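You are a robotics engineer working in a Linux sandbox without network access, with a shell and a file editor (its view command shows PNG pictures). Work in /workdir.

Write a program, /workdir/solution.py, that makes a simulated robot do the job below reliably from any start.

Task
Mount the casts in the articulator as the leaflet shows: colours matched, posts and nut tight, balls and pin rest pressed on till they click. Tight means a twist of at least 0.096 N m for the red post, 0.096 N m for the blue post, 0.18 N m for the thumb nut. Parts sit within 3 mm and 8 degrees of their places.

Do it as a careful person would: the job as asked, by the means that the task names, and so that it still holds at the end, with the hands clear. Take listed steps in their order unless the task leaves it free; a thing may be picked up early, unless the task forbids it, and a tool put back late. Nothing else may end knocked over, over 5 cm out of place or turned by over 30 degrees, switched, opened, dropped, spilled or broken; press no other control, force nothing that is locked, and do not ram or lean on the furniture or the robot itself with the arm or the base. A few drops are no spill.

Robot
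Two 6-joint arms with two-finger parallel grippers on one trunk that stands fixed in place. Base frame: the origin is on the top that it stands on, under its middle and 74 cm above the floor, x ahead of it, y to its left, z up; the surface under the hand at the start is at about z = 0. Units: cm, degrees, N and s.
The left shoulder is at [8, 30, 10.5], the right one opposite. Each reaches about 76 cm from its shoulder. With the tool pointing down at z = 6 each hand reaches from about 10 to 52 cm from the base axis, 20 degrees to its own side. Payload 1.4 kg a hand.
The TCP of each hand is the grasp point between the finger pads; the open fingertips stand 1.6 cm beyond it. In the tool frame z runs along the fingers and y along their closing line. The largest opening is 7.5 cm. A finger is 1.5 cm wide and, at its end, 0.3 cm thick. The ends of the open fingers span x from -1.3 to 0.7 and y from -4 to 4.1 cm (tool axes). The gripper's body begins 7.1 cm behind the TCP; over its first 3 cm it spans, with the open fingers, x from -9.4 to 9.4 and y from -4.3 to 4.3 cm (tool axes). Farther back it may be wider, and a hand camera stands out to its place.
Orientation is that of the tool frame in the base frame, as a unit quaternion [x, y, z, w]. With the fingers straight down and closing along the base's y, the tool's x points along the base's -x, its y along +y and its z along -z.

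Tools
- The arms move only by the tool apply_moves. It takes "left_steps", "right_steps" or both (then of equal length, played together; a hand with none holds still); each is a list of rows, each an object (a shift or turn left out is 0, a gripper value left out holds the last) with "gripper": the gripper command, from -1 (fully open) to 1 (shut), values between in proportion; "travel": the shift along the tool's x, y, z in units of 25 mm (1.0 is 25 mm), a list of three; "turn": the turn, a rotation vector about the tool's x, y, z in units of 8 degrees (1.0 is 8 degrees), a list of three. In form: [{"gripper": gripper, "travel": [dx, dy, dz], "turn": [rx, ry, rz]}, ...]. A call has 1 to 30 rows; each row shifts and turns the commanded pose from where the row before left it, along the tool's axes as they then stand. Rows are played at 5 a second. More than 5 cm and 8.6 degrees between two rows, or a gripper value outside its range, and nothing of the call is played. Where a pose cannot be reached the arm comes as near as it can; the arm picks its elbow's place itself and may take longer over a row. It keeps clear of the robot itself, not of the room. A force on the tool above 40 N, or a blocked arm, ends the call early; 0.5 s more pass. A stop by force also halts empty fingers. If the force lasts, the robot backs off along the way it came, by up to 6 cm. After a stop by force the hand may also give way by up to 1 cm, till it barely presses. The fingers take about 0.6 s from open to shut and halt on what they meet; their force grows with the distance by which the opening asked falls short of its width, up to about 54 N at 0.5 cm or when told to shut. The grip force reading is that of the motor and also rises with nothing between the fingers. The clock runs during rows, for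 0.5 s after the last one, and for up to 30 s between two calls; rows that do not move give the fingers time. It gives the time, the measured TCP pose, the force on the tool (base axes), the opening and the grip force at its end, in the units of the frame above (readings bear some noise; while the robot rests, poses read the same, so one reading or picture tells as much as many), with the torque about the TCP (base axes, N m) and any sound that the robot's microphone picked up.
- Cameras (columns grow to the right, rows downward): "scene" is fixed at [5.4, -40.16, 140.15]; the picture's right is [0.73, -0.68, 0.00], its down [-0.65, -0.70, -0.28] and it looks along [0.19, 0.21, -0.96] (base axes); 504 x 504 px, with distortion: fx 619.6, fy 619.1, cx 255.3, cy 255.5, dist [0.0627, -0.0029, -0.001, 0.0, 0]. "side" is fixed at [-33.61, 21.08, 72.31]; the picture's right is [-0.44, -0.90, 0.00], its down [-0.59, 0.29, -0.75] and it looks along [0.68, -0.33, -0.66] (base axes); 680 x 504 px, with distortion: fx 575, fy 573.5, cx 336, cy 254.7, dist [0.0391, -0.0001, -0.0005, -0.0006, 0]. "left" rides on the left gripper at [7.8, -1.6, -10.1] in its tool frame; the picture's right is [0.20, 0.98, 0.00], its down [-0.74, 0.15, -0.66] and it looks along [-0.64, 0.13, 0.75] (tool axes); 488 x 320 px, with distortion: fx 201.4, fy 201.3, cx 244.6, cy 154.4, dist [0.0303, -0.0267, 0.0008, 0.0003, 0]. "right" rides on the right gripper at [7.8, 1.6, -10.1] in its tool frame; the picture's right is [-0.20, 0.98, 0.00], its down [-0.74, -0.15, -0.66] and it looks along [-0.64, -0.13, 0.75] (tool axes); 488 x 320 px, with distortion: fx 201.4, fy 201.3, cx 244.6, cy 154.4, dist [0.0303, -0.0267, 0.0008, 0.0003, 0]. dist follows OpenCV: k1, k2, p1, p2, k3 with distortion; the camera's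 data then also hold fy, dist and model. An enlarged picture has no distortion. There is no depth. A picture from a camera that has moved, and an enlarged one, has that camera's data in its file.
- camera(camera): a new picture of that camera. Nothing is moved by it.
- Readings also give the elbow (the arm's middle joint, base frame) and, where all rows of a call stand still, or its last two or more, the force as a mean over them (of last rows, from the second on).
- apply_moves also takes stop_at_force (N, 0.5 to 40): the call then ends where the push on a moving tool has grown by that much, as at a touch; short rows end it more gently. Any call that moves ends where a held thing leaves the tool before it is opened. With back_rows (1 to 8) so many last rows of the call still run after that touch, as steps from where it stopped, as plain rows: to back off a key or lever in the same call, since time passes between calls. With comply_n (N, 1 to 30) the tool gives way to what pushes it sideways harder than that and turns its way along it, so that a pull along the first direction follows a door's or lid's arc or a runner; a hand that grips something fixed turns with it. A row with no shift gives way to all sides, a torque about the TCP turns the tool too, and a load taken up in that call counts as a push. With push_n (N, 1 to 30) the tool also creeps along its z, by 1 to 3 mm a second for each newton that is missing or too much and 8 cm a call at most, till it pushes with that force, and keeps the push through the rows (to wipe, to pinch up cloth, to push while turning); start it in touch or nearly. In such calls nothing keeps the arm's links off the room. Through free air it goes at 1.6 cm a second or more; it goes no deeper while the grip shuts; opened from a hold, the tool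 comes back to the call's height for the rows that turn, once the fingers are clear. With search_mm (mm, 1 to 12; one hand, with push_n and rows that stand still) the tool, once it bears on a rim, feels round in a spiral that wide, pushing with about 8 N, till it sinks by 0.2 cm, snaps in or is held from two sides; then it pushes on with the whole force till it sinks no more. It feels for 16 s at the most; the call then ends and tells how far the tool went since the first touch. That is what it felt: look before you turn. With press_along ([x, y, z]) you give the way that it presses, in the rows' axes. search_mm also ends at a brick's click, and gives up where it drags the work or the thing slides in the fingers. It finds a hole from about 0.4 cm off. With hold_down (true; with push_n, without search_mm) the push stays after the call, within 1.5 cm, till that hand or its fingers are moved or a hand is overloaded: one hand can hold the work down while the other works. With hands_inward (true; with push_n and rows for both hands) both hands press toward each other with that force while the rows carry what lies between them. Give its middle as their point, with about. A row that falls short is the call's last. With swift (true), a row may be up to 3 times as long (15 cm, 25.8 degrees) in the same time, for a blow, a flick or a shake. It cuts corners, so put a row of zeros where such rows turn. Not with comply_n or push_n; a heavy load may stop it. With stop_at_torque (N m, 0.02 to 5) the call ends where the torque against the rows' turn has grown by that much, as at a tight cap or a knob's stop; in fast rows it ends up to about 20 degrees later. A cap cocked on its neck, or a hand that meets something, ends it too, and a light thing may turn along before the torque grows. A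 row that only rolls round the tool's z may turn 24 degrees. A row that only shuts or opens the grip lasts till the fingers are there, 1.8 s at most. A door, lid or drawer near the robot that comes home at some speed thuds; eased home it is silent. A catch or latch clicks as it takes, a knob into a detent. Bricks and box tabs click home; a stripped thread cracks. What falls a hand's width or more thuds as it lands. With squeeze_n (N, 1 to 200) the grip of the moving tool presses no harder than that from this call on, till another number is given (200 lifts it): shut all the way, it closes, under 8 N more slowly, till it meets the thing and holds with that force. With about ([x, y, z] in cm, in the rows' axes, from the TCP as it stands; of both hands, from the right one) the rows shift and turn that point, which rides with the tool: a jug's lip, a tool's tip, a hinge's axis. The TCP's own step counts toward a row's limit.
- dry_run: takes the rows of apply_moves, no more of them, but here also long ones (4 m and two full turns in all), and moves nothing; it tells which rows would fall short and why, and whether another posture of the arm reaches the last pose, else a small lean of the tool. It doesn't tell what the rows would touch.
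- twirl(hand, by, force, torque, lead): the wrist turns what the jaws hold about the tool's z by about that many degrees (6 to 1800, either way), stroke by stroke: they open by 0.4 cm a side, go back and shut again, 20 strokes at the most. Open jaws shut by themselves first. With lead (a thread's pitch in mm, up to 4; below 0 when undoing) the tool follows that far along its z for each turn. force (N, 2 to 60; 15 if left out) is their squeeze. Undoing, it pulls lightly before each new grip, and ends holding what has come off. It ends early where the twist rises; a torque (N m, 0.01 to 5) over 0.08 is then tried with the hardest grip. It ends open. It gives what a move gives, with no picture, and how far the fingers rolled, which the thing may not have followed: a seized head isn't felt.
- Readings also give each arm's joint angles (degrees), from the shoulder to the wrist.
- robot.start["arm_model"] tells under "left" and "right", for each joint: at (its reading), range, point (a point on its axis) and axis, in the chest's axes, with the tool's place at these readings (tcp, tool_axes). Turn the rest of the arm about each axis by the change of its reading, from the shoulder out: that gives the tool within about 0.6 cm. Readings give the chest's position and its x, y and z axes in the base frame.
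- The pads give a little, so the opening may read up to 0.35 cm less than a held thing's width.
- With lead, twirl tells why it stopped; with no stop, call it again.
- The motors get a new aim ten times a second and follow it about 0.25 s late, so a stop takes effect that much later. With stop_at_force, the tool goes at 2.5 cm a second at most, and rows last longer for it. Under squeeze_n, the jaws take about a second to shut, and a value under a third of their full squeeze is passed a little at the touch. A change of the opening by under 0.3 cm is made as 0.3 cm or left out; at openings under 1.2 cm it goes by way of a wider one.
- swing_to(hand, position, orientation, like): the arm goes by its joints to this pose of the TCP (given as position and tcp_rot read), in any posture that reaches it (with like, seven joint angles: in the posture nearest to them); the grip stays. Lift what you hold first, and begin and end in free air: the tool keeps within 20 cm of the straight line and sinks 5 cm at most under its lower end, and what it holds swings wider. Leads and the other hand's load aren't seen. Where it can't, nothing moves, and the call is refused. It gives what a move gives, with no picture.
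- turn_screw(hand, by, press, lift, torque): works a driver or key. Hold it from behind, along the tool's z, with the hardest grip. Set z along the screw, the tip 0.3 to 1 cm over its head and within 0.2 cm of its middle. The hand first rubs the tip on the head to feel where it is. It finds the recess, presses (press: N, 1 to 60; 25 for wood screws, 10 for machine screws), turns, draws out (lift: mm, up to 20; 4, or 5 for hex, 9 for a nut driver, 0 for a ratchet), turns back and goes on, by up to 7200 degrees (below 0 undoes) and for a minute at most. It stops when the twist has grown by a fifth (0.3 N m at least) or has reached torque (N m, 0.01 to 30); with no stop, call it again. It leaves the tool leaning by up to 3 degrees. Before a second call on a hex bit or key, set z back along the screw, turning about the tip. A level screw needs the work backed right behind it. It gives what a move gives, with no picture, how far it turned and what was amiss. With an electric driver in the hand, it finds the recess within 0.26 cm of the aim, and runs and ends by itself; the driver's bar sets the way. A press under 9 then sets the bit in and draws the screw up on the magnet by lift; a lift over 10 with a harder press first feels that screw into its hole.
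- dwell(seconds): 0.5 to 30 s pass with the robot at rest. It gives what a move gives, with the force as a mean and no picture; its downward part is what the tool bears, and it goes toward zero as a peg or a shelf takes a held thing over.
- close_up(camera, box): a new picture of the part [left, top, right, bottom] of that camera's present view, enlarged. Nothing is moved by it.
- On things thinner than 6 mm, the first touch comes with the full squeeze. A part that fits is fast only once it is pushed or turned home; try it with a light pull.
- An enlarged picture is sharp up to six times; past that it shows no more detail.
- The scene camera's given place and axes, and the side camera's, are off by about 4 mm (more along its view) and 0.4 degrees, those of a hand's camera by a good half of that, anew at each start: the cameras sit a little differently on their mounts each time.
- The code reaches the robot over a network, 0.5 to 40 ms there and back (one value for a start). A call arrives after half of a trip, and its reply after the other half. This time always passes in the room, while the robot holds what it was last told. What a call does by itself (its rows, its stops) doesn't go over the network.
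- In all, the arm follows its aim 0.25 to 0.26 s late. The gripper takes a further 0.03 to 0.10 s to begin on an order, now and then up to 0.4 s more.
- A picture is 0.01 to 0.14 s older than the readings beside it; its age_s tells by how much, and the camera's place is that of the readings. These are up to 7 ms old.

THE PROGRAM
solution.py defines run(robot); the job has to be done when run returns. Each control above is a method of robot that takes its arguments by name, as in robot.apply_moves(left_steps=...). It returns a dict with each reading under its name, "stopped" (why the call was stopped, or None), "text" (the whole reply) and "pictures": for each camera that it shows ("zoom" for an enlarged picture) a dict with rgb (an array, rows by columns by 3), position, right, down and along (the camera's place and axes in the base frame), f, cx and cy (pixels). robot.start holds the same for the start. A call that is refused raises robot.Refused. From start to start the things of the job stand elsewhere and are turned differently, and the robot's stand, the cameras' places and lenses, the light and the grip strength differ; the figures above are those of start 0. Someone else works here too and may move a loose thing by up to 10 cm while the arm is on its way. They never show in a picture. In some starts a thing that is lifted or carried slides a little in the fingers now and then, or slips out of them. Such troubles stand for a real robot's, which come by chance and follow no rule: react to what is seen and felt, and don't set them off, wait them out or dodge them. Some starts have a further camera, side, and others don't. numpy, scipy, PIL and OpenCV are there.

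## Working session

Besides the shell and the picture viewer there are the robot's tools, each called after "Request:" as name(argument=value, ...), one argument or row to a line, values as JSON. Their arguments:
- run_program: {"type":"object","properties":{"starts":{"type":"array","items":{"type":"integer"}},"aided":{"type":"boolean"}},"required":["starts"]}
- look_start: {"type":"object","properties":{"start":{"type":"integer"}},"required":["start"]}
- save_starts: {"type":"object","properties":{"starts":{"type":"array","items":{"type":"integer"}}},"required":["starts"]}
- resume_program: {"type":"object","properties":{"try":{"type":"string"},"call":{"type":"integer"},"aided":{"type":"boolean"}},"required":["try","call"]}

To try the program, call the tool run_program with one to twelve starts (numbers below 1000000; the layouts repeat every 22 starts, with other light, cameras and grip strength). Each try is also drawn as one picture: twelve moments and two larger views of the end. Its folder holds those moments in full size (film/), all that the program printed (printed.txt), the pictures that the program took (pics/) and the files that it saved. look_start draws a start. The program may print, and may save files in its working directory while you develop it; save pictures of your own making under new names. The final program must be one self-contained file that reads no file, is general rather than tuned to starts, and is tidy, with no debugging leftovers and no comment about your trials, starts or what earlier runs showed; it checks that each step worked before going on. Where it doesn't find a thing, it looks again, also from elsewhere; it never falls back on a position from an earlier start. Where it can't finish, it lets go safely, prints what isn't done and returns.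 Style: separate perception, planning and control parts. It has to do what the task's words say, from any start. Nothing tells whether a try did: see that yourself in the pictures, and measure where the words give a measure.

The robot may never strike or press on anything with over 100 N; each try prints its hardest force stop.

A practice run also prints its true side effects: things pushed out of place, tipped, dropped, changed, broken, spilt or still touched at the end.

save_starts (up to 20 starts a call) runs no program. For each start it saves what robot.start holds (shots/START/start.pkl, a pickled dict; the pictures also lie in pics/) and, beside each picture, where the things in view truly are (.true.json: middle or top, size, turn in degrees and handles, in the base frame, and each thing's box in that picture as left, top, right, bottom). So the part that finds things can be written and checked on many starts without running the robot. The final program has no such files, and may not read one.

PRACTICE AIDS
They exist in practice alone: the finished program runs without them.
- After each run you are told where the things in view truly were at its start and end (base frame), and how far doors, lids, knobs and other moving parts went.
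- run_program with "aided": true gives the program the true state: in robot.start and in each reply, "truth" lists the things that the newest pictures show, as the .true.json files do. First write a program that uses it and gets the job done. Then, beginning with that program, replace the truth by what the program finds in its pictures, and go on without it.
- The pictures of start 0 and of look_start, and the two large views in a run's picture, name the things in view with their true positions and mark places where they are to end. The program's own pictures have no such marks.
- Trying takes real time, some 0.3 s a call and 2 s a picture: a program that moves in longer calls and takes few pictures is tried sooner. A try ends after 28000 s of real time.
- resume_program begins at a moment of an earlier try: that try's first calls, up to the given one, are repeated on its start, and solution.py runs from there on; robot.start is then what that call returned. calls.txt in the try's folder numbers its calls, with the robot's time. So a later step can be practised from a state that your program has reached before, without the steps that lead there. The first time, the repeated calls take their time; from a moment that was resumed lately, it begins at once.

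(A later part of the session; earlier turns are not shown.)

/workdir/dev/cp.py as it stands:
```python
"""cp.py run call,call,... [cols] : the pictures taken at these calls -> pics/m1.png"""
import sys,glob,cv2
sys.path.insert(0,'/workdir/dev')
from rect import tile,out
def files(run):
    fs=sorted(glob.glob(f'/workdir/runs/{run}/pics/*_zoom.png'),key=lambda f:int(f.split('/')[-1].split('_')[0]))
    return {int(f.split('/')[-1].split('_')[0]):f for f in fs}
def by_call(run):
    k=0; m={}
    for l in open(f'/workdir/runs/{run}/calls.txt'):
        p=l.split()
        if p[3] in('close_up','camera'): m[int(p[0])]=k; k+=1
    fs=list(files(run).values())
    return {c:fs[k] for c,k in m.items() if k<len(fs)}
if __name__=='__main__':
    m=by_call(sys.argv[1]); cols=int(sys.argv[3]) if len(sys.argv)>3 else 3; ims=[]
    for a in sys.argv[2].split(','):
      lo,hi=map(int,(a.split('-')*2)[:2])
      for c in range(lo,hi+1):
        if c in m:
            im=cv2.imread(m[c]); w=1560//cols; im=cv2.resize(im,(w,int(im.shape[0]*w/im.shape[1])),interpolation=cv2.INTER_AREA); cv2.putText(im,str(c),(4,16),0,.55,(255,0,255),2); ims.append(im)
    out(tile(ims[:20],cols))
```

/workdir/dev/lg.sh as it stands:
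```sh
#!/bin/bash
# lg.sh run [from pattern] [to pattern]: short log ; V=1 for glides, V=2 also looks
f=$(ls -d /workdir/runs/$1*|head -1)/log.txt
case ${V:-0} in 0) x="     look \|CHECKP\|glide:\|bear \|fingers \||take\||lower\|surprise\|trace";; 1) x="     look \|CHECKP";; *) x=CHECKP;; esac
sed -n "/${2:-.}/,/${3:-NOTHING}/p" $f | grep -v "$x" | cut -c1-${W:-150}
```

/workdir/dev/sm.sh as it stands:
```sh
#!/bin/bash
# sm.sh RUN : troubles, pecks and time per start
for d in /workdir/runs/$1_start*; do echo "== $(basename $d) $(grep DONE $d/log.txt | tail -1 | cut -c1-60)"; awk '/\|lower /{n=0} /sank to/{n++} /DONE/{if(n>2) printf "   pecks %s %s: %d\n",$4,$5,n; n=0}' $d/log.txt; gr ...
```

Request:
run_program(
  starts=[205,217,220,221,222,223,224,225,229,230,232,238],
  aided=true,
)

```text
start 205: the program ran to its end; ended at 2768 s after 2022 calls; force stops 0; side effects: none; picture: runs/049_start205/film.png
truly, at the start (base frame, cm): articulator base middle [31.0, -11.0, 1.4], turned 39.0 degrees; cross beam middle [18.4, 6.2, 0.5], turned -32.0 degrees; green mounting plate middle [25.5, -32.3, 0.8], turned 122.0 degrees; lower cast middle [47.1, -35.7, 1.9], turned -58.0 degrees; wax bite middle [64.7, -36.6, 0.5], turned -109.0 degrees; upper cast middle [46.9, -14.7, 2.2], turned -121.0 degrees; orange mounting plate middle [40.7, -22.2, 1.5], turned -95.0 degrees; upper arm middle [26.8, 13.5, 0.8], turned 45.0 degrees; incisal pin middle [13.9, 0.7, 7.0], turned -44.0 degrees; red post middle [6.6, 7.8, 5.2], turned -44.0 degrees; red hinge ball middle [53.4, -18.4, 0.9], turned -156.0 degrees; blue post middle [10.3, 4.2, 5.2], turned -44.0 degrees; blue hinge ball middle [35.0, 4.5, 0.9], turned -11.0 degrees; pin rest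 middle [19.7, 26.6, 0.6], turned 57.0 degrees; thumb nut middle [60.4, -21.8, 0.8], turned 27.0 degrees; wax box middle [26.2, 43.1, 2.0], turned -50.0 degrees
truly, at the end (base frame, cm): articulator base middle [30.8, -11.0, 1.4], turned 39.0 degrees; cross beam middle [26.8, -6.0, 8.8], turned -141.0 degrees; green mounting plate middle [30.4, -10.5, 2.3], turned 39.0 degrees; lower cast middle [30.4, -10.4, 4.4], turned 39.0 degrees; wax bite middle [30.2, -10.0, 6.3], turned 40.0 degrees; upper cast middle [30.5, -10.3, 8.6], turned 43.0 degrees; orange mounting plate middle [46.8, -1.8, 1.5], turned 31.0 degrees; upper arm middle [33.4, -17.8, 3.7], turned 56.0 degrees; incisal pin middle [41.2, -12.4, 1.3], turned -41.0 degrees; red post middle [22.5, -9.4, 5.9], turned -60.0 degrees; red hinge ball middle [22.5, -9.4, 10.6], turned -162.0 degrees; blue post middle [31.1, -2.5, 5.9], turned 30.0 degrees; blue hinge ball middle [31.1, -2.5, 10.6], turned 58.0 degrees; pin rest middle [34.7, -15.8, 2.1], turned 119.0 degrees; thumb nut middle [60.4, -21.8, 0.8], turned 27.0 degrees; wax box middle [26.2, 43.1, 2.0], turned -50.0 degrees
Stopped: not found: incisal pin. Not done: incisal pin, thumb nut.

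start 217: the program ran to its end; ended at 2303 s after 2241 calls; force stops 0; side effects: none; picture: runs/049_start217/film.png
truly, at the start (base frame, cm): articulator base middle [16.0, 7.1, 1.4], turned -73.0 degrees; cross beam middle [33.3, 28.5, 0.5], turned -96.0 degrees; green mounting plate middle [31.8, -2.6, 0.8], turned 44.0 degrees; lower cast middle [39.3, 10.4, 1.9], turned -138.0 degrees; wax bite middle [48.8, -25.4, 0.5], turned -59.0 degrees; upper cast middle [36.3, -12.2, 2.2], turned 102.0 degrees; orange mounting plate middle [36.8, -35.4, 1.5], turned 160.0 degrees; upper arm middle [43.5, 25.6, 0.8], turned 0.0 degrees; incisal pin middle [23.5, 27.3, 7.0], turned -88.0 degrees; red post middle [23.3, 37.6, 5.2], turned -88.0 degrees; red hinge ball middle [17.5, -13.9, 0.9], turned -21.0 degrees; blue post middle [23.4, 32.4, 5.2], turned -88.0 degrees; blue hinge ball middle [45.9, 39.0, 0.9], turned 55.0 degrees; pin rest middle [44.9, 46.6, 0.6], turned 62.0 degrees; thumb nut middle [45.1, -3.9, 0.8], turned 40.0 degrees; parts board middle [23.4, 32.4, 2.1], turned -88.0 degrees
truly, at the end (base frame, cm): articulator base middle [16.0, 7.1, 1.4], turned -73.0 degrees; cross beam middle [22.1, 9.1, 8.8], turned 107.0 degrees; green mounting plate middle [16.6, 7.3, 2.3], turned -73.0 degrees; lower cast middle [16.6, 7.3, 4.4], turned -73.0 degrees; wax bite middle [17.0, 7.4, 6.3], turned -72.0 degrees; upper cast middle [16.6, 7.2, 8.6], turned -73.0 degrees; orange mounting plate middle [34.9, 21.1, 1.5], turned -31.0 degrees; upper arm middle [43.5, 25.6, 0.8], turned 0.0 degrees; incisal pin middle [23.5, 27.3, 7.0], turned -88.0 degrees; red post middle [20.5, 14.3, 5.9], turned -164.0 degrees; red hinge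 ball middle [20.5, 14.3, 10.6], turned -106.0 degrees; blue post middle [23.8, 3.8, 5.9], turned -74.0 degrees; blue hinge ball middle [23.8, 3.8, 10.6], turned 120.0 degrees; pin rest middle [10.1, 5.3, 2.1], turned -44.0 degrees; thumb nut middle [45.1, -3.9, 0.8], turned 40.0 degrees; parts board middle [23.5, 32.3, 2.1], turned -88.0 degrees
Stopped: the orange plate does not go on. Not done: orange plate, upper arm, incisal pin, thumb nut.

start 220: the program ran to its end; ended at 1239 s after 880 calls; force stops 0; side effects: none; picture: runs/049_start220/film.png
truly, at the start (base frame, cm): articulator base middle [28.4, -14.0, 1.4], turned 133.0 degrees; cross beam middle [20.0, 4.5, 0.5], turned -37.0 degrees; green mounting plate middle [32.3, -31.3, 0.8], turned 88.0 degrees; lower cast middle [43.5, -34.8, 1.9], turned -36.0 degrees; wax bite middle [54.3, -37.9, 0.5], turned 23.0 degrees; upper cast middle [40.5, -20.6, 2.2], turned -38.0 degrees; orange mounting plate middle [50.8, -27.2, 1.5], turned -53.0 degrees; upper arm middle [25.6, 13.9, 0.8], turned 46.0 degrees; incisal pin middle [14.9, -0.8, 7.0], turned -42.0 degrees; red post middle [7.3, 6.1, 5.2], turned -42.0 degrees; red hinge ball middle [36.5, -2.9, 0.9], turned -45.0 degrees; blue post middle [11.2, 2.6, 5.2], turned -42.0 degrees; blue hinge ball middle [12.9, 23.7, 0.9], turned 106.0 degrees; pin rest middle [-3.0, -16.5, 0.6], turned -21.0 degrees; thumb nut middle [65.7, -39.3, 0.8], turned 62.0 degrees; wax box middle [26.2, 43.1, 2.0], turned -50.0 degrees
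truly, at the end (base frame, cm): articulator base middle [28.1, -14.2, 1.4], turned 135.0 degrees; cross beam middle [23.5, -18.7, 8.8], turned -45.0 degrees; green mounting plate middle [27.6, -14.7, 2.3], turned 135.0 degrees; lower cast middle [27.6, -14.7, 4.4], turned 135.0 degrees; wax bite middle [27.3, -15.0, 6.3], turned 138.0 degrees; upper cast middle [27.6, -14.7, 8.6], turned 139.0 degrees; orange mounting plate middle [27.6, -14.7, 11.7], turned 140.0 degrees; upper arm middle [28.0, -14.4, 11.6], turned 134.0 degrees; incisal pin middle [32.5, -9.9, 8.5], turned -70.0 degrees; red post middle [27.4, -22.6, 5.9], turned -26.0 degrees; red hinge ball middle [27.4, -22.6, 10.6], turned -106.0 degrees; blue post middle [19.6, -14.9, 5.9], turned -70.0 degrees; blue hinge ball middle [19.6, -14.9, 10.6], turned 153.0 degrees; pin rest middle [32.4, -9.8, 2.1], turned -138.0 degrees; thumb nut middle [27.6, -14.7, 12.8], turned 112.0 degrees; wax box middle [26.2, 43.1, 2.0], turned -50.0 degrees

start 221: the program ran to its end; ended at 1174 s after 883 calls; force stops 0; side effects: none; picture: runs/049_start221/film.png
truly, at the start (base frame, cm): articulator base middle [32.7, -0.8, 1.4], turned 96.0 degrees; cross beam middle [28.2, 21.1, 0.5], turned -78.0 degrees; green mounting plate middle [17.2, -18.0, 0.8], turned -128.0 degrees; lower cast middle [38.6, -48.4, 1.9], turned 138.0 degrees; wax bite middle [50.6, -42.9, 0.5], turned 151.0 degrees; upper cast middle [44.1, -28.0, 2.2], turned -92.0 degrees; orange mounting plate middle [33.4, -38.1, 1.5], turned -140.0 degrees; upper arm middle [46.5, 21.9, 0.8], turned -41.0 degrees; incisal pin middle [15.8, 11.7, 7.0], turned -108.0 degrees; red post middle [19.1, 21.5, 5.2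], turned -108.0 degrees; red hinge ball middle [36.5, -22.6, 0.9], turned -3.0 degrees; blue post middle [17.4, 16.5, 5.2], turned -108.0 degrees; blue hinge ball middle [22.1, 42.6, 0.9], turned 128.0 degrees; pin rest middle [45.5, 7.5, 0.6], turned -103.0 degrees; thumb nut middle [41.1, -20.3, 0.8], turned -77.0 degrees; leaflet middle [58.4, -11.0, 13.3], turned -90.0 degrees
truly, at the end (base frame, cm): articulator base middle [32.7, -0.8, 1.4], turned 96.0 degrees; cross beam middle [26.2, -1.5, 8.8], turned -84.0 degrees; green mounting plate middle [32.0, -0.9, 2.3], turned 94.0 degrees; lower cast middle [32.0, -0.9, 4.4], turned 94.0 degrees; wax bite middle [31.6, -0.9, 6.3], turned 94.0 degrees; upper cast middle [32.0, -0.9, 8.6], turned 96.0 degrees; orange mounting plate middle [32.1, -0.9, 11.7], turned 96.0 degrees; upper arm middle [32.4, -0.9, 11.6], turned 95.0 degrees; incisal pin middle [38.7, -0.3, 8.5], turned -152.0 degrees; red post middle [26.8, -6.9, 5.9], turned 119.0 degrees; red hinge ball middle [26.8, -6.9, 10.6], turned -77.0 degrees; blue post middle [25.7, 4.0, 5.9], turned 177.0 degrees; blue hinge ball middle [25.7, 4.0, 10.6], turned 89.0 degrees; pin rest middle [38.8, -0.2, 2.1], turned -118.0 degrees; thumb nut middle [32.1, -0.9, 12.8], turned -95.0 degrees; parts board middle [17.5, 16.6, 2.1], turned -108.0 degrees

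start 222: the simulator could not run this start; take another

start 223: the program ran to its end; ended at 1309 s after 1053 calls; force stops 0; side effects: none; picture: runs/049_start223/film.png
truly, at the start (base frame, cm): articulator base middle [38.9, 11.2, 1.4], turned -14.0 degrees; cross beam middle [55.3, 30.4, 0.5], turned -143.0 degrees; green mounting plate middle [17.9, 24.9, 0.8], turned -98.0 degrees; lower cast middle [14.7, 6.2, 1.9], turned -94.0 degrees; wax bite middle [20.6, -28.4, 0.5], turned 93.0 degrees; upper cast middle [32.7, 31.6, 2.2], turned -152.0 degrees; orange mounting plate middle [15.9, -11.3, 1.5], turned -68.0 degrees; upper arm middle [61.2, 19.3, 0.8], turned -37.0 degrees; incisal pin middle [45.0, 32.1, 7.0], turned -118.0 degrees; red post middle [49.9, 41.1, 5.2], turned -118.0 degrees; red hinge ball middle [22.4, -15.7, 0.9], turned 162.0 degrees; blue post middle [47.5, 36.5, 5.2], turned -118.0 degrees; blue hinge ball middle [67.1, 37.0, 0.9], turned -137.0 degrees; pin rest middle [68.9, 44.3, 0.6], turned 141.0 degrees; thumb nut middle [21.4, -4.5, 0.8], turned -120.0 degrees; putty base tub middle [25.5, -41.0, 3.8], turned -125.0 degrees
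truly, at the end (base frame, cm): articulator base middle [38.9, 11.3, 1.4], turned -14.0 degrees; cross beam middle [40.5, 17.5, 8.8], turned 166.0 degrees; green mounting plate middle [39.0, 11.9, 2.3], turned -14.0 degrees; lower cast middle [39.0, 11.9, 4.4], turned -15.0 degrees; wax bite middle [39.1, 12.4, 6.3], turned -13.0 degrees; upper cast middle [39.1, 11.9, 8.6], turned -12.0 degrees; orange mounting plate middle [39.1, 11.9, 11.7], turned -12.0 degrees; upper arm middle [39.0, 11.5, 11.6], turned -15.0 degrees; incisal pin middle [37.5, 5.3, 8.5], turned -178.0 degrees; red post middle [35.1, 18.9, 5.9], turned -149.0 degrees; red hinge ball middle [35.1, 18.9, 10.6], turned -150.0 degrees; blue post middle [45.8, 16.3, 5.9], turned -148.0 degrees; blue hinge ball middle [45.8, 16.3, 10.6], turned -135.0 degrees; pin rest middle [37.5, 5.3, 2.1], turned 155.0 degrees; thumb nut middle [39.1, 11.9, 12.8], turned 178.0 degrees; putty base tub middle [25.5, -41.0, 3.8], turned -125.0 degrees

start 224: the program ran to its end; ended at 1388 s after 1045 calls; force stops 0; side effects: none; picture: runs/049_start224/film.png
truly, at the start (base frame, cm): articulator base middle [26.9, 25.1, 1.4], turned 176.0 degrees; cross beam middle [52.4, 31.1, 0.5], turned -120.0 degrees; green mounting plate middle [18.0, 10.0, 0.8], turned 153.0 degrees; lower cast middle [5.8, 11.2, 1.9], turned -161.0 degrees; wax bite middle [3.0, -10.0, 0.5], turned -120.0 degrees; upper cast middle [17.1, -4.3, 2.2], turned 130.0 degrees; orange mounting plate middle [34.4, 8.4, 1.5], turned 125.0 degrees; upper arm middle [61.5, 22.7, 0.8], turned 135.0 degrees; incisal pin middle [42.7, 38.3, 7.0], turned -146.0 degrees; red post middle [51.2, 44.0, 5.2], turned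 -146.0 degrees; red hinge ball middle [27.7, -1.9, 0.9], turned -95.0 degrees; blue post middle [46.9, 41.1, 5.2], turned -146.0 degrees; blue hinge ball middle [66.2, 48.3, 0.9], turned 67.0 degrees; pin rest middle [43.4, 49.9, 0.6], turned -141.0 degrees; thumb nut middle [24.0, -10.5, 0.8], turned 17.0 degrees; putty base tub middle [21.9, -37.5, 3.8], turned -125.0 degrees
truly, at the end (base frame, cm): articulator base middle [26.8, 25.1, 1.4], turned 176.0 degrees; cross beam middle [26.3, 18.6, 8.8], turned 176.0 degrees; green mounting plate middle [26.8, 24.4, 2.3], turned 175.0 degrees; lower cast middle [26.8, 24.4, 4.4], turned 174.0 degrees; wax bite middle [26.7, 23.9, 6.3], turned 176.0 degrees; upper cast middle [26.7, 24.4, 8.6], turned 179.0 degrees; orange mounting plate middle [26.7, 24.4, 11.7], turned 179.0 degrees; upper arm middle [26.8, 24.8, 11.6], turned 175.0 degrees; incisal pin middle [27.4, 31.2, 8.5], turned -158.0 degrees; red post middle [31.8, 18.2, 5.9], turned 93.0 degrees; red hinge ball middle [31.8, 18.2, 10.6], turned -44.0 degrees; blue post middle [20.9, 19.0, 5.9], turned 48.0 degrees; blue hinge ball middle [20.9, 19.0, 10.6], turned -60.0 degrees; pin rest middle [27.2, 31.2, 2.1], turned -156.0 degrees; thumb nut middle [26.7, 24.4, 12.8], turned -18.0 degrees; putty base tub middle [21.9, -37.5, 3.8], turned -125.0 degrees

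start 225: the program ran to its end; ended at 1309 s after 983 calls; force stops 0; side effects: none; picture: runs/049_start225/film.png
truly, at the start (base frame, cm): articulator base middle [24.0, 13.1, 1.4], turned -169.0 degrees; cross beam middle [46.6, 25.9, 0.5], turned -120.0 degrees; green mounting plate middle [11.3, 0.9, 0.8], turned -116.0 degrees; lower cast middle [8.1, -8.5, 1.9], turned -129.0 degrees; wax bite middle [22.2, -31.8, 0.5], turned -152.0 degrees; upper cast middle [17.9, -14.5, 2.2], turned -108.0 degrees; orange mounting plate middle [27.6, -7.9, 1.5], turned -69.0 degrees; upper arm middle [67.0, 22.7, 0.8], turned -166.0 degrees; incisal pin middle [34.2, 24.5, 7.0], turned -124.0 degrees; red post middle [40.0, 33.0, 5.2], turned -124.0 degrees; red hinge ball middle [0.6, -15.1, 0.9], turned -180.0 degrees; blue post middle [37.1, 28.6, 5.2], turned -124.0 degrees; blue hinge ball middle [28.0, 30.5, 0.9], turned -111.0 degrees; pin rest middle [36.5, 43.1, 0.6], turned 10.0 degrees; thumb nut middle [41.2, 4.2, 0.8], turned 50.0 degrees; parts board middle [37.1, 28.6, 2.1], turned -124.0 degrees
truly, at the end (base frame, cm): articulator base middle [23.9, 13.1, 1.4], turned -170.0 degrees; cross beam middle [25.1, 6.7, 8.8], turned -170.0 degrees; green mounting plate middle [24.1, 12.5, 2.3], turned -170.0 degrees; lower cast middle [24.1, 12.5, 4.4], turned -169.0 degrees; wax bite middle [24.1, 12.0, 6.3], turned -167.0 degrees; upper cast middle [24.0, 12.4, 8.6], turned -165.0 degrees; orange mounting plate middle [24.0, 12.4, 11.7], turned -163.0 degrees; upper arm middle [24.0, 12.8, 11.6], turned -171.0 degrees; incisal pin middle [22.9, 19.1, 8.5], turned 177.0 degrees; red post middle [30.5, 7.7, 5.9], turned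 -170.0 degrees; red hinge ball middle [30.5, 7.7, 10.6], turned -120.0 degrees; blue post middle [19.7, 5.7, 5.9], turned -169.0 degrees; blue hinge ball middle [19.7, 5.7, 10.6], turned 165.0 degrees; pin rest middle [22.8, 19.1, 2.1], turned -50.0 degrees; thumb nut middle [24.0, 12.4, 12.8], turned -48.0 degrees; putty base tub middle [18.4, -48.1, 3.8], turned -125.0 degrees

start 229: the program ran to its end; ended at 1284 s after 976 calls; force stops 0; side effects: none; picture: runs/049_start229/film.png
truly, at the start (base frame, cm): articulator base middle [22.7, 26.1, 1.4], turned 140.0 degrees; cross beam middle [43.6, 30.9, 0.5], turned -104.0 degrees; green mounting plate middle [4.7, -13.6, 0.8], turned -74.0 degrees; lower cast middle [23.7, -1.1, 1.9], turned 56.0 degrees; wax bite middle [9.0, 11.8, 0.5], turned -75.0 degrees; upper cast middle [15.4, 2.8, 2.2], turned 48.0 degrees; orange mounting plate middle [29.1, 11.4, 1.5], turned -81.0 degrees; upper arm middle [64.7, 28.7, 0.8], turned 65.0 degrees; incisal pin middle [35.9, 38.2, 7.0], turned -133.0 degrees; red post middle [42.9, 45.6, 5.2], turned -133.0 degrees; red hinge ball middle [14.1, -19.4, 0.9], turned 156.0 degrees; blue post middle [39.4, 41.8, 5.2], turned -133.0 degrees; blue hinge ball middle [37.1, 13.6, 0.9], turned 167.0 degrees; pin rest middle [51.8, 49.7, 0.6], turned 82.0 degrees; thumb nut middle [21.2, 8.7, 0.8], turned -172.0 degrees; putty base tub middle [21.9, -37.5, 3.8], turned -125.0 degrees
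truly, at the end (base frame, cm): articulator base middle [23.7, 25.3, 1.4], turned 153.0 degrees; cross beam middle [20.8, 19.5, 8.8], turned 153.0 degrees; green mounting plate middle [23.4, 24.7, 2.3], turned 152.0 degrees; lower cast middle [23.4, 24.6, 4.4], turned 151.0 degrees; wax bite middle [23.2, 24.2, 6.3], turned 153.0 degrees; upper cast middle [23.4, 24.6, 8.6], turned 155.0 degrees; orange mounting plate middle [23.4, 24.6, 11.7], turned 155.0 degrees; upper arm middle [23.6, 25.0, 11.6], turned 153.0 degrees; incisal pin middle [26.5, 30.7, 8.5], turned -147.0 degrees; red post middle [25.7, 17.0, 5.9], turned -59.0 degrees; red hinge ball middle [25.7, 17.0, 10.6], turned -42.0 degrees; blue post middle [15.9, 21.9, 5.9], turned -134.0 degrees; blue hinge ball middle [15.9, 21.9, 10.6], turned -94.0 degrees; pin rest middle [26.4, 30.8, 2.1], turned 157.0 degrees; thumb nut middle [23.4, 24.6, 12.8], turned -96.0 degrees; putty base tub middle [21.9, -37.5, 3.8], turned -125.0 degrees

start 230: the program ran to its end; ended at 1259 s after 962 calls; force stops 0; side effects: none; picture: runs/049_start230/film.png
truly, at the start (base frame, cm): articulator base middle [36.3, 11.1, 1.4], turned 145.0 degrees; cross beam middle [48.1, 24.7, 0.5], turned -131.0 degrees; green mounting plate middle [19.5, 24.1, 0.8], turned 29.0 degrees; lower cast middle [17.2, -5.3, 1.9], turned -121.0 degrees; wax bite middle [7.9, -15.4, 0.5], turned -105.0 degrees; upper cast middle [25.4, 0.1, 2.2], turned 33.0 degrees; orange mounting plate middle [11.1, 9.3, 1.5], turned 149.0 degrees; upper arm middle [62.1, 20.0, 0.8], turned -103.0 degrees; incisal pin middle [40.6, 29.1, 7.0], turned -136.0 degrees; red post middle [48.1, 36.2, 5.2], turned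 -136.0 degrees; red hinge ball middle [41.5, -2.0, 0.9], turned 37.0 degrees; blue post middle [44.3, 32.6, 5.2], turned -136.0 degrees; blue hinge ball middle [56.9, 34.5, 0.9], turned 167.0 degrees; pin rest middle [20.3, 32.4, 0.6], turned -135.0 degrees; thumb nut middle [18.1, 14.2, 0.8], turned 29.0 degrees; parts board middle [44.3, 32.6, 2.1], turned -136.0 degrees
truly, at the end (base frame, cm): articulator base middle [36.3, 11.1, 1.4], turned 145.0 degrees; cross beam middle [32.5, 5.8, 8.8], turned 145.0 degrees; green mounting plate middle [35.9, 10.5, 2.3], turned 143.0 degrees; lower cast middle [35.9, 10.5, 4.4], turned 142.0 degrees; wax bite middle [35.7, 10.2, 6.3], turned 142.0 degrees; upper cast middle [36.0, 10.6, 8.6], turned 144.0 degrees; orange mounting plate middle [36.0, 10.6, 11.7], turned 145.0 degrees; upper arm middle [36.2, 10.9, 11.6], turned 144.0 degrees; incisal pin middle [39.9, 16.1, 8.5], turned -167.0 degrees; red post middle [37.1, 2.6, 5.9], turned -45.0 degrees; red hinge ball middle [37.1, 2.6, 10.6], turned 107.0 degrees; blue post middle [28.1, 9.0, 5.9], turned 58.0 degrees; blue hinge ball middle [28.1, 9.0, 10.6], turned -166.0 degrees; pin rest middle [39.8, 16.1, 2.1], turned -120.0 degrees; thumb nut middle [36.0, 10.6, 12.8], turned -89.0 degrees; putty base tub middle [21.9, -44.5, 3.8], turned -125.0 degrees

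start 232: the program ran to its end; ended at 1251 s after 914 calls; force stops 0; side effects: none; picture: runs/049_start232/film.png
truly, at the start (base frame, cm): articulator base middle [30.5, 7.8, 1.4], turned -96.0 degrees; cross beam middle [34.9, 27.8, 0.5], turned -86.0 degrees; green mounting plate middle [24.7, -8.4, 0.8], turned 9.0 degrees; lower cast middle [40.5, -35.8, 1.9], turned -60.0 degrees; wax bite middle [37.6, -16.2, 0.5], turned -155.0 degrees; upper cast middle [43.7, -6.2, 2.2], turned 97.0 degrees; orange mounting plate middle [10.9, -4.0, 1.5], turned -86.0 degrees; upper arm middle [46.4, 30.5, 0.8], turned 179.0 degrees; incisal pin middle [22.3, 27.2, 7.0], turned -95.0 degrees; red post middle [23.2, 37.4, 5.2], turned -95.0 degrees; red hinge ball middle [35.3, -7.3, 0.9], turned -155.0 degrees; blue post middle [22.8, 32.2, 5.2], turned -95.0 degrees; blue hinge ball middle [9.0, 10.9, 0.9], turned 26.0 degrees; pin rest middle [41.1, 47.6, 0.6], turned 31.0 degrees; thumb nut middle [29.1, -21.2, 0.8], turned -109.0 degrees; parts board middle [22.8, 32.2, 2.1], turned -95.0 degrees
truly, at the end (base frame, cm): articulator base middle [30.5, 7.8, 1.4], turned -96.0 degrees; cross beam middle [36.9, 7.1, 8.8], turned -96.0 degrees; green mounting plate middle [31.2, 7.7, 2.3], turned -98.0 degrees; lower cast middle [31.2, 7.7, 4.4], turned -99.0 degrees; wax bite middle [31.6, 7.7, 6.3], turned -97.0 degrees; upper cast middle [31.1, 7.7, 8.6], turned -95.0 degrees; orange mounting plate middle [31.1, 7.7, 11.7], turned -95.0 degrees; upper arm middle [30.7, 7.8, 11.6], turned -97.0 degrees; incisal pin middle [24.4, 8.5, 8.5], turned -169.0 degrees; red post middle [37.5, 12.5, 5.9], turned 115.0 degrees; red hinge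 ball middle [37.5, 12.5, 10.6], turned 90.0 degrees; blue post middle [36.3, 1.6, 5.9], turned 101.0 degrees; blue hinge ball middle [36.3, 1.6, 10.6], turned -151.0 degrees; pin rest middle [24.4, 8.4, 2.1], turned 60.0 degrees; thumb nut middle [31.1, 7.7, 12.8], turned 12.0 degrees; parts board middle [22.7, 32.4, 2.1], turned -95.0 degrees

start 238: the program ran to its end; ended at 1548 s after 1105 calls; force stops 0; side effects: none; picture: runs/049_start238/film.png
truly, at the start (base frame, cm): articulator base middle [20.9, -22.9, 1.4], turned 142.0 degrees; cross beam middle [16.6, 7.4, 0.5], turned -51.0 degrees; green mounting plate middle [40.6, -16.6, 0.8], turned 3.0 degrees; lower cast middle [53.1, -16.1, 1.9], turned 135.0 degrees; wax bite middle [44.7, -32.2, 0.5], turned 169.0 degrees; upper cast middle [63.9, -33.8, 2.2], turned -77.0 degrees; orange mounting plate middle [35.0, -3.2, 1.5], turned -125.0 degrees; upper arm middle [23.8, 16.9, 0.8], turned 55.0 degrees; incisal pin middle [18.6, -5.0, 7.0], turned -49.0 degrees; red post middle [11.9, 2.7, 5.2], turned -49.0 degrees; red hinge ball middle [28.2, -33.1, 0.9], turned 177.0 degrees; blue post middle [15.3, -1.2, 5.2], turned -49.0 degrees; blue hinge ball middle [14.3, -9.6, 0.9], turned 168.0 degrees; pin rest middle [15.7, 29.1, 0.6], turned -148.0 degrees; thumb nut middle [30.7, -14.9, 0.8], turned 146.0 degrees; wax box middle [26.2, 43.1, 2.0], turned -50.0 degrees
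truly, at the end (base frame, cm): articulator base middle [23.8, -23.2, 1.4], turned 122.0 degrees; cross beam middle [18.4, -26.6, 8.8], turned 122.0 degrees; green mounting plate middle [23.3, -23.6, 2.3], turned 122.0 degrees; lower cast middle [23.3, -23.6, 4.4], turned 122.0 degrees; wax bite middle [22.9, -23.9, 6.3], turned 123.0 degrees; upper cast middle [23.3, -23.7, 8.6], turned 124.0 degrees; orange mounting plate middle [23.3, -23.7, 11.7], turned 125.0 degrees; upper arm middle [23.7, -23.4, 11.6], turned 122.0 degrees; incisal pin middle [29.1, -19.9, 8.5], turned -92.0 degrees; red post middle [21.3, -31.3, 5.9], turned -138.0 degrees; red hinge ball middle [21.3, -31.3, 10.6], turned -103.0 degrees; blue post middle [15.5, -22.0, 5.9], turned -79.0 degrees; blue hinge ball middle [15.5, -22.0, 10.6], turned 105.0 degrees; pin rest middle [29.0, -19.9, 2.1], turned -179.0 degrees; thumb nut middle [23.3, -23.7, 12.8], turned 111.0 degrees; wax box middle [26.2, 43.1, 2.0], turned -50.0 degrees
```

```bash
cd /workdir && N=14 W=130 dev/sm.sh 049
```

```text
== 049_start205 [766 990s] DONE upper arm cpu 233 05:38
   pecks pin rest: 4
[431 637s]    gone scene ['upper cast']
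[723 950s] ||||TROUBLE in lower : a part slipped out of the right hand @ ['lower', 'go_over', 'go', 'travel', 'command', 'call']
[872 1097s] ||||TROUBLE in check_seated : the incisal pin is not where it was @ ['check_seated']
[962 1234s] ||||TROUBLE in sight : the incisal pin is not where it was @ ['sight']
[988 1265s] |||||TROUBLE in sight : the incisal pin is not where it was @ ['sight']
[1095 1420s] ||||TROUBLE in look_down_on : no hand gets a view there @ ['look_down_on']
[1205 1586s] ||||TROUBLE in look_down_on : no hand gets a view there @ ['look_down_on']
[1224 1612s] |||||TROUBLE in sight : the incisal pin is not where it was @ ['sight']
[1351 1774s] ||||TROUBLE in look_down_on : no hand gets a view there @ ['look_down_on']
[1444 1924s] ||||TROUBLE in look_down_on : no hand gets a view there @ ['look_down_on']
[1473 1968s] |||TROUBLE in find : not found: incisal pin @ ['find']
[1574 2119s] ||||TROUBLE in look_down_on : no hand gets a view there @ ['look_down_on']
[1606 2162s] |||TROUBLE in find : not found: incisal pin @ ['find']
[1726 2362s] |||||TROUBLE in sight : the incisal pin is not where it was @ ['sight']
== 049_start217 [820 1181s] DONE upper cast cpu 492 05:47
[496 851s]    gone scene ['blue ball']
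[496 851s] ||||TROUBLE in reach_for : the blue ball is not where it was @ ['reach_for', 'go_over', 'look_round']
[933 1267s] ||||TROUBLE in lower : the orange plate does not go on @ ['lower']
[1119 1423s] ||||TROUBLE in lower : the orange plate does not go on @ ['lower']
[1257 1535s] ||||TROUBLE in lower : the orange plate does not go on @ ['lower']
[1431 1666s] ||||TROUBLE in lower : the orange plate does not go on @ ['lower']
[1567 1771s] ||||TROUBLE in lower : the orange plate does not go on @ ['lower']
[1715 1886s] ||||TROUBLE in lower : the orange plate does not go on @ ['lower']
[1840 1985s] ||||TROUBLE in lower : the orange plate does not go on @ ['lower']
[1979 2090s] ||||TROUBLE in lower : the orange plate does not go on @ ['lower']
[2109 2194s] ||||TROUBLE in lower : the orange plate does not go on @ ['lower']
[2227 2286s] ||||TROUBLE in lower : the orange plate does not go on @ ['lower']
== 049_start220 [879 1234s] DONE thumb nut cpu 216 05:46
== 049_start221 [882 1169s] DONE thumb nut cpu 219 05:44
== 049_start223 [1051 1305s] DONE thumb nut cpu 230 05:48
[732 892s] ||||TROUBLE in lower : a part slipped out of the left hand @ ['lower', 'go_over', 'go', 'travel', 'command', 'call']
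[821 973s] ||||TROUBLE in check_seated : the incisal pin does not sit right @ ['check_seated']
== 049_start224 [1044 1383s] DONE thumb nut cpu 256 05:50
[419 604s]    gone scene ['thumb nut']
[639 837s] ||||TROUBLE in lower : a part slipped out of the left hand @ ['lower', 'go_over', 'go', 'travel', 'command', 'call']
== 049_start225 [982 1307s] DONE thumb nut cpu 235 05:48
[468 651s]    gone scene ['upper cast']
[468 651s] ||||TROUBLE in reach_for : the upper cast is not where it was @ ['reach_for', 'go_over', 'look_round']
== 049_start229 [975 1281s] DONE thumb nut cpu 221 05:46
[608 794s] ||||TROUBLE in lower : a part slipped out of the left hand @ ['lower', 'go_over', 'go', 'travel', 'command', 'call']
== 049_start230 [961 1254s] DONE thumb nut cpu 241 05:46
== 049_start232 [913 1248s] DONE thumb nut cpu 218 05:44
[536 734s]    gone right ['wax bite']
[536 734s] ||||TROUBLE in reach_for : the wax bite is not where it was @ ['reach_for', 'go_over', 'look_round']
== 049_start238 [1103 1536s] DONE thumb nut cpu 360 05:52
[227 385s] ||TROUBLE in find : not found: base @ ['find']
```

```bash
cd /workdir && V=2 W=190 dev/lg.sh 049_start205 "do orange plate" "do incisal pin" | grep -v "swing" | cut -c1-190 | head -70
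```

```text
[707 926s] do orange plate
[708 926s]    plan leg(right grip(tilt 0) [ 30.44 -10.7   10.15] c2.4 last) -14.999999999999998
[708 926s] ||take right orange plate grip(tilt 0)
[710 934s]     look r orange plate m0.93 l27 d0.17
[714 936s]     look r orange plate m0.93 l31 d0.04
[716 939s]     look r orange plate m0.88 l31 d0.18
[719 941s]     look r orange plate m0.81 l31 d0.07
[719 941s]   truth orange plate [40.7, -22.2, 1.5] yaw -95.0 tilt 0 [0.0, 3.0] belief [ 40.8  -22.52   1.51] yaw -94.9 tilt 0.0
[720 943s]    fingers 5.5 16.6 {'squeeze_n': 20.0}
[722 944s]     look r orange plate m0.80 l28 d0.12
[722 944s]    in hand [ 0.11 -0.02  0.21  0.29 -0.05 -0.08]
[722 944s] |||lower right orange plate .
[723 950s]     > apply_moves {'stopped': 'stopped in row 21 (right hand): the held thing left the tool; the commanded pose is now the measured one', 'stopped in row 21 (right hand)': 'the he
[723 950s] ||||TROUBLE in lower : a part slipped out of the right hand @ ['lower', 'go_over', 'go', 'travel', 'command', 'call']
[723 950s] |recover orange plate a part slipped out of the right hand
[724 951s]    astray 0.05 3.12 0.3
[725 952s]    fingers 2.46 0.0 {}
[727 953s]     look r upper cast m0.63 l58 d0.17 | orange plate m0.28 l32 d0.70 | base m0.54 l21 d0.13
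[728 953s]     look s upper cast m0.99 l3 d0.16 | orange plate m0.81 l2 d0.06 | base m0.61 l49 d0.47
[728 953s]    astray 0.02 0.05 0.2
[729 953s] DONE orange plate cpu 226 05:37
[729 953s]    = orange plate: true xy [18.22 -3.57] z [0.0, 3.0] yaw -8 tilt 0 | belief [-0.04  0.11  0.  ] yaw -0.0 tilt 0.0
[729 953s] do upper arm
[730 953s]    plan leg(left grip(tilt -20) [ 30.45 -10.71  10.85] c3.7 last) -14.999999999999998
[732 962s] ||take left upper arm grip(tilt -20)
[735 965s]     look l upper arm m0.88 l78 d0.02
[739 968s]     look l upper arm m0.84 l151 d0.09 | base m0.89 l23 d0.08
[741 970s]     look l upper arm m0.83 l107 d0.05
[743 971s]     look l upper arm m0.79 l166 d0.05 | base m0.00 l0 d0.01
[743 971s]   truth upper arm [26.8, 13.5, 0.8] yaw 45.0 tilt 0 [0.0, 1.6] belief [26.95 13.23  0.78] yaw 45.0 tilt 0.1
[744 972s]    fingers 2.37 36.1 {'squeeze_n': 40}
[746 973s]     look l upper arm m0.79 l166 d0.07 | base m0.93 l5 d0.12
[746 973s]    in hand [-0.05  0.04 -0.19  0.21 -0.61  0.24]
[746 973s] |||lower left upper arm .
[748 976s]     look l upper arm m0.72 l95 d0.04 | orange plate m0.00 l1 d0.07 | red ball m0.60 l13 d0.39 | blue ball m0.66 l14 d0.11 | base m0.77 l10 d0.09
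[750 978s]     look l upper arm m0.75 l91 d0.02 | orange plate m0.19 l2 d0.02 | red ball m0.83 l13 d0.23 | blue ball m0.68 l11 d0.04 | base m0.75 l20 d0.01
[754 980s]     look l upper arm m0.74 l90 d0.03 | orange plate m0.00 l1 d0.05 | red ball m0.74 l11 d0.36 | blue ball m0.61 l13 d0.13 | base m0.71 l7 d0.08
[755 980s]      surprise base as scene sees it 42
[755 980s]     look s upper arm m0.75 l28 d0.04 | orange plate m0.00 l0 d0.01 | red ball m0.00 l0 d0.01 | blue ball m0.66 l2 d0.09 | base m0.47 l72 d0.82
[759 984s]     look l upper arm m0.69 l90 d0.03 | orange plate m0.12 l2 d0.04 | red ball m0.73 l10 d0.42 | blue ball m0.66 l12 d0.04 | base m0.73 l8 d0.05
[759 984s]    = upper arm: true xy [-0.11  0.1 ] z [13.1, 14.8] yaw 0 tilt 0 | belief [-0.05  0.12  2.25] yaw 0.1 tilt 0.3
[760 985s]    glide: miss [ 0.08 -0.08 -0.01] F [ 3.3 -5.5  1.1] (12.3, 0)
[761 985s]     look l upper arm m0.72 l88 d0.03 | orange plate m0.07 l3 d0.03 | red ball m0.71 l8 d0.33 | blue ball m0.74 l11 d0.11 | base m0.72 l10 d0.03
[762 987s]    glide: miss [-0.04 -0.14 -0.02] F [ 3.3 -3.8  1.6] (10.8, 0)
[763 987s]     look l upper arm m0.75 l82 d0.04 | orange plate m0.04 l6 d0.09 | red ball m0.87 l4 d0.10 | blue ball m0.76 l3 d0.08 | base m0.75 l17 d0.09
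[763 987s]    sank to 0.04 True [-0.03  0.03  0.  ] 10.8 0
[763 987s]    = upper arm: true xy [-0.09 -0.04] z [10.8, 12.5] yaw 0 tilt 0 | belief [-0.08 -0.04  0.04] yaw 0.0 tilt 0.2
[764 989s]    fingers 3.66 0.1 {}
[766 990s]     look l upper arm m0.70 l91 d0.48 | orange plate m0.35 l11 d0.81 | red ball m0.00 l0 d0.12 | blue ball m0.51 l3 d0.27 | base m0.74 l7 d0.12
[766 990s]    astray 0.13 -0.40 3.6
[766 990s] DONE upper arm cpu 233 05:38
[766 990s]    = upper arm: true xy [-0.09 -0.04] z [10.0, 12.5] yaw 0 tilt 4 | belief [-0.03  0.03 -0.23] yaw 0.1 tilt 3.0
[766 990s] do incisal pin
```

```bash
cd /workdir && V=2 W=190 dev/lg.sh 049_start217 "do upper cast" "^.93[0-9] " | grep -v "swing" | cut -c1-190 | head -90
```

```text
[792 1152s] do upper cast
[793 1152s]    plan leg(right grip(tilt -10) [16.56  7.17  6.4 ] c3.1 last) -14.999999999999998
[793 1152s] ||take right upper cast grip(tilt -10)
[795 1156s]     look r upper cast m0.68 l57 d0.10
[799 1159s]     look r upper cast m0.74 l63 d0.06
[801 1161s]     look r upper cast m0.53 l61 d0.27
[803 1162s]     look r upper cast m0.63 l60 d0.04
[803 1162s]   truth upper cast [36.3, -12.2, 2.2] yaw 102.0 tilt 0 [0.0, 4.3] belief [ 36.4  -12.23   2.12] yaw 102.4 tilt 0.0
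[804 1163s]    fingers 5.68 16.5 {'squeeze_n': 20.0}
[806 1164s]     look r upper cast m0.73 l55 d0.07
[806 1164s]    in hand [-0.11 -0.02 -0.12  0.18 -0.13  0.1 ]
[806 1164s] |||lower right upper cast .
[808 1171s]     look r lower cast m0.70 l30 d0.17 | upper cast m0.66 l87 d0.06 | wax bite m0.57 l31 d0.26 | base m0.79 l119 d0.16
[810 1173s]     look r lower cast m0.59 l32 d0.11 | upper cast m0.65 l82 d0.07 | wax bite m0.55 l27 d0.29 | base m0.82 l128 d0.11
[814 1176s]     look r lower cast m0.65 l26 d0.10 | upper cast m0.70 l82 d0.01 | wax bite m0.47 l27 d0.40 | base m0.73 l35 d0.11
[815 1176s]     look s lower cast m0.47 l20 d1.17 | upper cast m0.77 l3 d0.54 | wax bite m0.72 l7 d0.50 | base m0.92 l47 d0.41
[815 1176s]    = upper cast: true xy [-0.02 -0.01] z [7.3, 11.7] yaw 1 tilt 1 | belief [0.01 0.04 0.93] yaw 0.1 tilt 0.3
[816 1178s]    glide: miss [-0.04  0.   -0.12] F [2.5 7.  2. ] (6.4, 0)
[817 1178s]      surprise beam as right sees it 23
[817 1178s]     look r lower cast m0.45 l27 d0.13 | upper cast m0.72 l80 d0.02 | wax bite m0.39 l21 d0.06 | base m0.81 l37 d0.04
[817 1178s]    sank to 0.07 True [ 0.   -0.03  0.  ] 6.4 0
[817 1178s]    = upper cast: true xy [-0.05 -0.11] z [6.4, 10.8] yaw 0 tilt 0 | belief [ 0.1  -0.03  0.07] yaw -0.1 tilt 0.2
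[818 1180s]    fingers 6.88 0.1 {}
[820 1181s]     look r lower cast m0.68 l16 d0.11 | upper cast m0.65 l70 d0.06 | wax bite m0.43 l15 d0.18 | base m0.55 l32 d0.09
[820 1181s]    astray 0.03 -0.00 0.4
[820 1181s] DONE upper cast cpu 492 05:47
[820 1181s]    = upper cast: true xy [-0.05 -0.11] z [6.4, 10.8] yaw 0 tilt 0 | belief [ 0.06  0.01 -0.  ] yaw 0.0 tilt 0.3
[820 1181s] do orange plate
[821 1181s]    plan leg(right grip(tilt 10) [16.6   7.16 10.15] c3.7 last) -14.999999999999998
[821 1181s] ||take right orange plate grip(tilt 10)
[824 1189s]     look r orange plate m0.80 l29 d0.25
[828 1192s]     look r orange plate m0.82 l29 d0.21
[830 1193s]     look r orange plate m0.87 l30 d0.15
[832 1194s]     look r orange plate m0.82 l30 d0.08
[832 1194s]   truth orange plate [36.8, -35.4, 1.5] yaw 160.0 tilt 0 [0.0, 3.0] belief [ 36.87 -35.41   1.5 ] yaw 41.3 tilt 0.0
[833 1196s]    fingers 5.52 15.9 {'squeeze_n': 20.0}
[835 1197s]     look r orange plate m0.77 l26 d0.06
[835 1197s]    in hand [-0.09  0.01 -0.13  0.24  0.02 -1.67]
[835 1197s] |||lower right orange plate .
[837 1204s]     look r upper cast m0.79 l32 d0.08 | orange plate m0.77 l39 d0.08 | base m0.62 l76 d0.11
[839 1205s]     look r upper cast m0.71 l31 d0.06 | orange plate m0.78 l37 d0.05 | base m0.59 l76 d0.06
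[843 1208s]     look r upper cast m0.79 l32 d0.08 | orange plate m0.76 l38 d0.02 | base m0.68 l21 d0.09
[844 1208s]     look s upper cast m0.78 l15 d0.65 | orange plate m0.99 l0 d0.01 | base m0.92 l47 d0.40
[844 1208s]    = orange plate: true xy [-0.05 -0.11] z [10.9, 14.0] yaw 118 tilt 1 | belief [ 0.12 -0.02  0.79] yaw 0.0 tilt 0.3
[845 1210s]    glide: miss [-0.12 -0.    0.47] F [4.4 5.9 4.2] (10.7, 0)
[846 1210s]      surprise upper cast as right sees it 34
[846 1210s]      surprise base as right sees it 34
[846 1210s]     look r upper cast m0.81 l33 d0.24 | orange plate m0.76 l38 d0.02 | base m0.46 l32 d0.24
[846 1210s]    sank to 0.58 False [0.   0.03 0.  ] 10.7 0
[847 1211s]    glide: miss [-0.07 -0.09  0.02] F [2.1 5.1 1.2] (11.2, 0)
[850 1212s]     look r upper cast m0.80 l33 d0.13 | orange plate m0.74 l38 d0.01 | base m0.69 l22 d0.11
[851 1212s]     look s upper cast m0.76 l15 d0.74 | orange plate m0.00 l0 d0.00 | base m0.93 l47 d0.42
[851 1212s]    = orange plate: true xy [ 0.08 -0.05] z [10.9, 14.0] yaw 118 tilt 0 | belief [0.16 0.06 0.81] yaw -0.2 tilt 0.1
[852 1214s]    glide: miss [-0.06 -0.05  0.47] F [1.7 1.6 4. ] (10.7, 0)
[853 1214s]     look r upper cast m0.80 l32 d0.06 | orange plate m0.74 l37 d0.04 | base m0.69 l23 d0.09
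[853 1214s]    sank to 0.59 False [ 0.06 -0.06  0.  ] 10.7 0
[854 1215s]    glide: miss [-0.08 -0.15  0.03] F [-1.1 -1.5 -2.1] (11.1, 0)
[858 1218s]     look r upper cast m0.82 l31 d0.09 | orange plate m0.71 l38 d0.02 | base m0.68 l24 d0.10
[859 1218s]     look s upper cast m0.79 l15 d0.66 | orange plate m0.97 l1 d0.12 | base m0.92 l47 d0.41
[863 1221s]     look r upper cast m0.78 l32 d0.14 | orange plate m0.72 l39 d0.01 | base m0.67 l26 d0.08
[865 1222s]     look r upper cast m0.80 l29 d0.04 | orange plate m0.71 l38 d0.03 | base m0.67 l26 d0.05
[865 1222s]    = orange plate: true xy [-0.24 -0.05] z [10.8, 13.9] yaw 118 tilt 0 | belief [-0.12 -0.01  0.74] yaw 0.0 tilt 0.1
[866 1224s]    glide: miss [-0.02  0.02  0.46] F [0.7 1.6 5.5] (10.7, 0)
[867 1224s]     look r upper cast m0.82 l29 d0.06 | orange plate m0.69 l38 d0.04 | base m0.69 l28 d0.11
[867 1224s]    sank to 0.60 False [-0.03  0.18  0.  ] 10.7 0
[868 1225s]    glide: miss [-0.03 -0.05  0.1 ] F [-0.2  0.7  1.9] (11.2, 0)
[871 1226s]     look r upper cast m0.78 l33 d0.08 | orange plate m0.74 l38 d0.02 | base m0.70 l22 d0.02
[872 1226s]     look s upper cast m0.76 l15 d0.74 | orange plate m0.00 l0 d0.00 | base m0.92 l47 d0.42
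[872 1226s]    = orange plate: true xy [-0.05  0.2 ] z [11.1, 14.1] yaw 117 tilt 0 | belief [0.11 0.15 0.86] yaw -0.2 tilt 0.1
[873 1228s]    glide: miss [0.01 0.04 0.49] F [1.4 1.5 3.5] (10.7, 0)
[874 1228s]     look r upper cast m0.79 l33 d0.12 | orange plate m0.73 l38 d0.03 | base m0.69 l23 d0.10
[874 1228s]    sank to 0.61 False [0.12 0.03 0.  ] 10.7 0
[875 1229s]    glide: miss [-0.05 -0.07 -0.09] F [-1.2 -1.1 -1.3] (11.0, 0)
[879 1232s]     look r upper cast m0.83 l31 d0.07 | orange plate m0.71 l38 d0.02 | base m0.71 l24 d0.08
[880 1232s]     look s upper cast m0.78 l15 d0.64 | orange plate m0.90 l1 d0.01 | base m0.93 l47 d0.41
[884 1234s]     look r upper cast m0.82 l31 d0.12 | orange plate m0.73 l38 d0.02 | base m0.69 l26 d0.12
[888 1237s]     look r upper cast m0.79 l30 d0.11 | orange plate m0.73 l38 d0.01 | base m0.68 l25 d0.04
[888 1237s]    = orange plate: true xy [-0.1 -0.3] z [11.0, 14.0] yaw 118 tilt 0 | belief [ 0.01 -0.2   0.88] yaw 0.2 tilt 0.2
[889 1238s]    glide: miss [-0.02  0.03  0.49] F [0.9 1.9 3.8] (10.7, 1)
[890 1238s]     look r upper cast m0.78 l31 d0.04 | orange plate m0.68 l38 d0.03 | base m0.69 l27 d0.10
[890 1238s]    sank to 0.60 False [-0.15 -0.03  0.  ] 10.7 1
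[891 1240s]    glide: miss [-0.06 -0.12 -0.14] F [1.6 1.9 0.1] (10.9, 0)
[893 1241s]     look r upper cast m0.81 l33 d0.10 | orange plate m0.75 l38 d0.01 | base m0.73 l21 d0.06
[894 1241s]     look s upper cast m0.78 l16 d0.39 | orange plate m0.80 l0 d0.53 | base m0.92 l47 d0.41
[894 1241s]    = orange plate: true xy [ 0.3  -0.01] z [11.0, 14.0] yaw 118 tilt 0 | belief [0.29 0.   0.86] yaw -0.1 tilt 0.2
[895 1242s]    glide: miss [0.01 0.09 0.49] F [2.  1.1 4.4] (10.7, 1)
[896 1242s]     look r upper cast m0.79 l33 d0.11 | orange plate m0.75 l37 d0.01 | base m0.70 l24 d0.10
[896 1242s]    sank to 0.61 False [ 0.06 -0.18  0.  ] 10.7 1
[897 1244s]    glide: miss [ 0.01 -0.11 -0.18] F [-0.8  0.2 -0.9] (10.9, 0)
[901 1246s]     look r upper cast m0.81 l30 d0.09 | orange plate m0.72 l38 d0.02 | base m0.69 l28 d0.04
```

```bash
cd /workdir && V=2 W=200 dev/lg.sh 049_start217 "survey" "do blue post" | grep -n "orange" | cut -c1-200 | head; python3 dev/cp.py 049_start217 1,17-26,824,828,830,832,835 4
```

```text
(no output)
```

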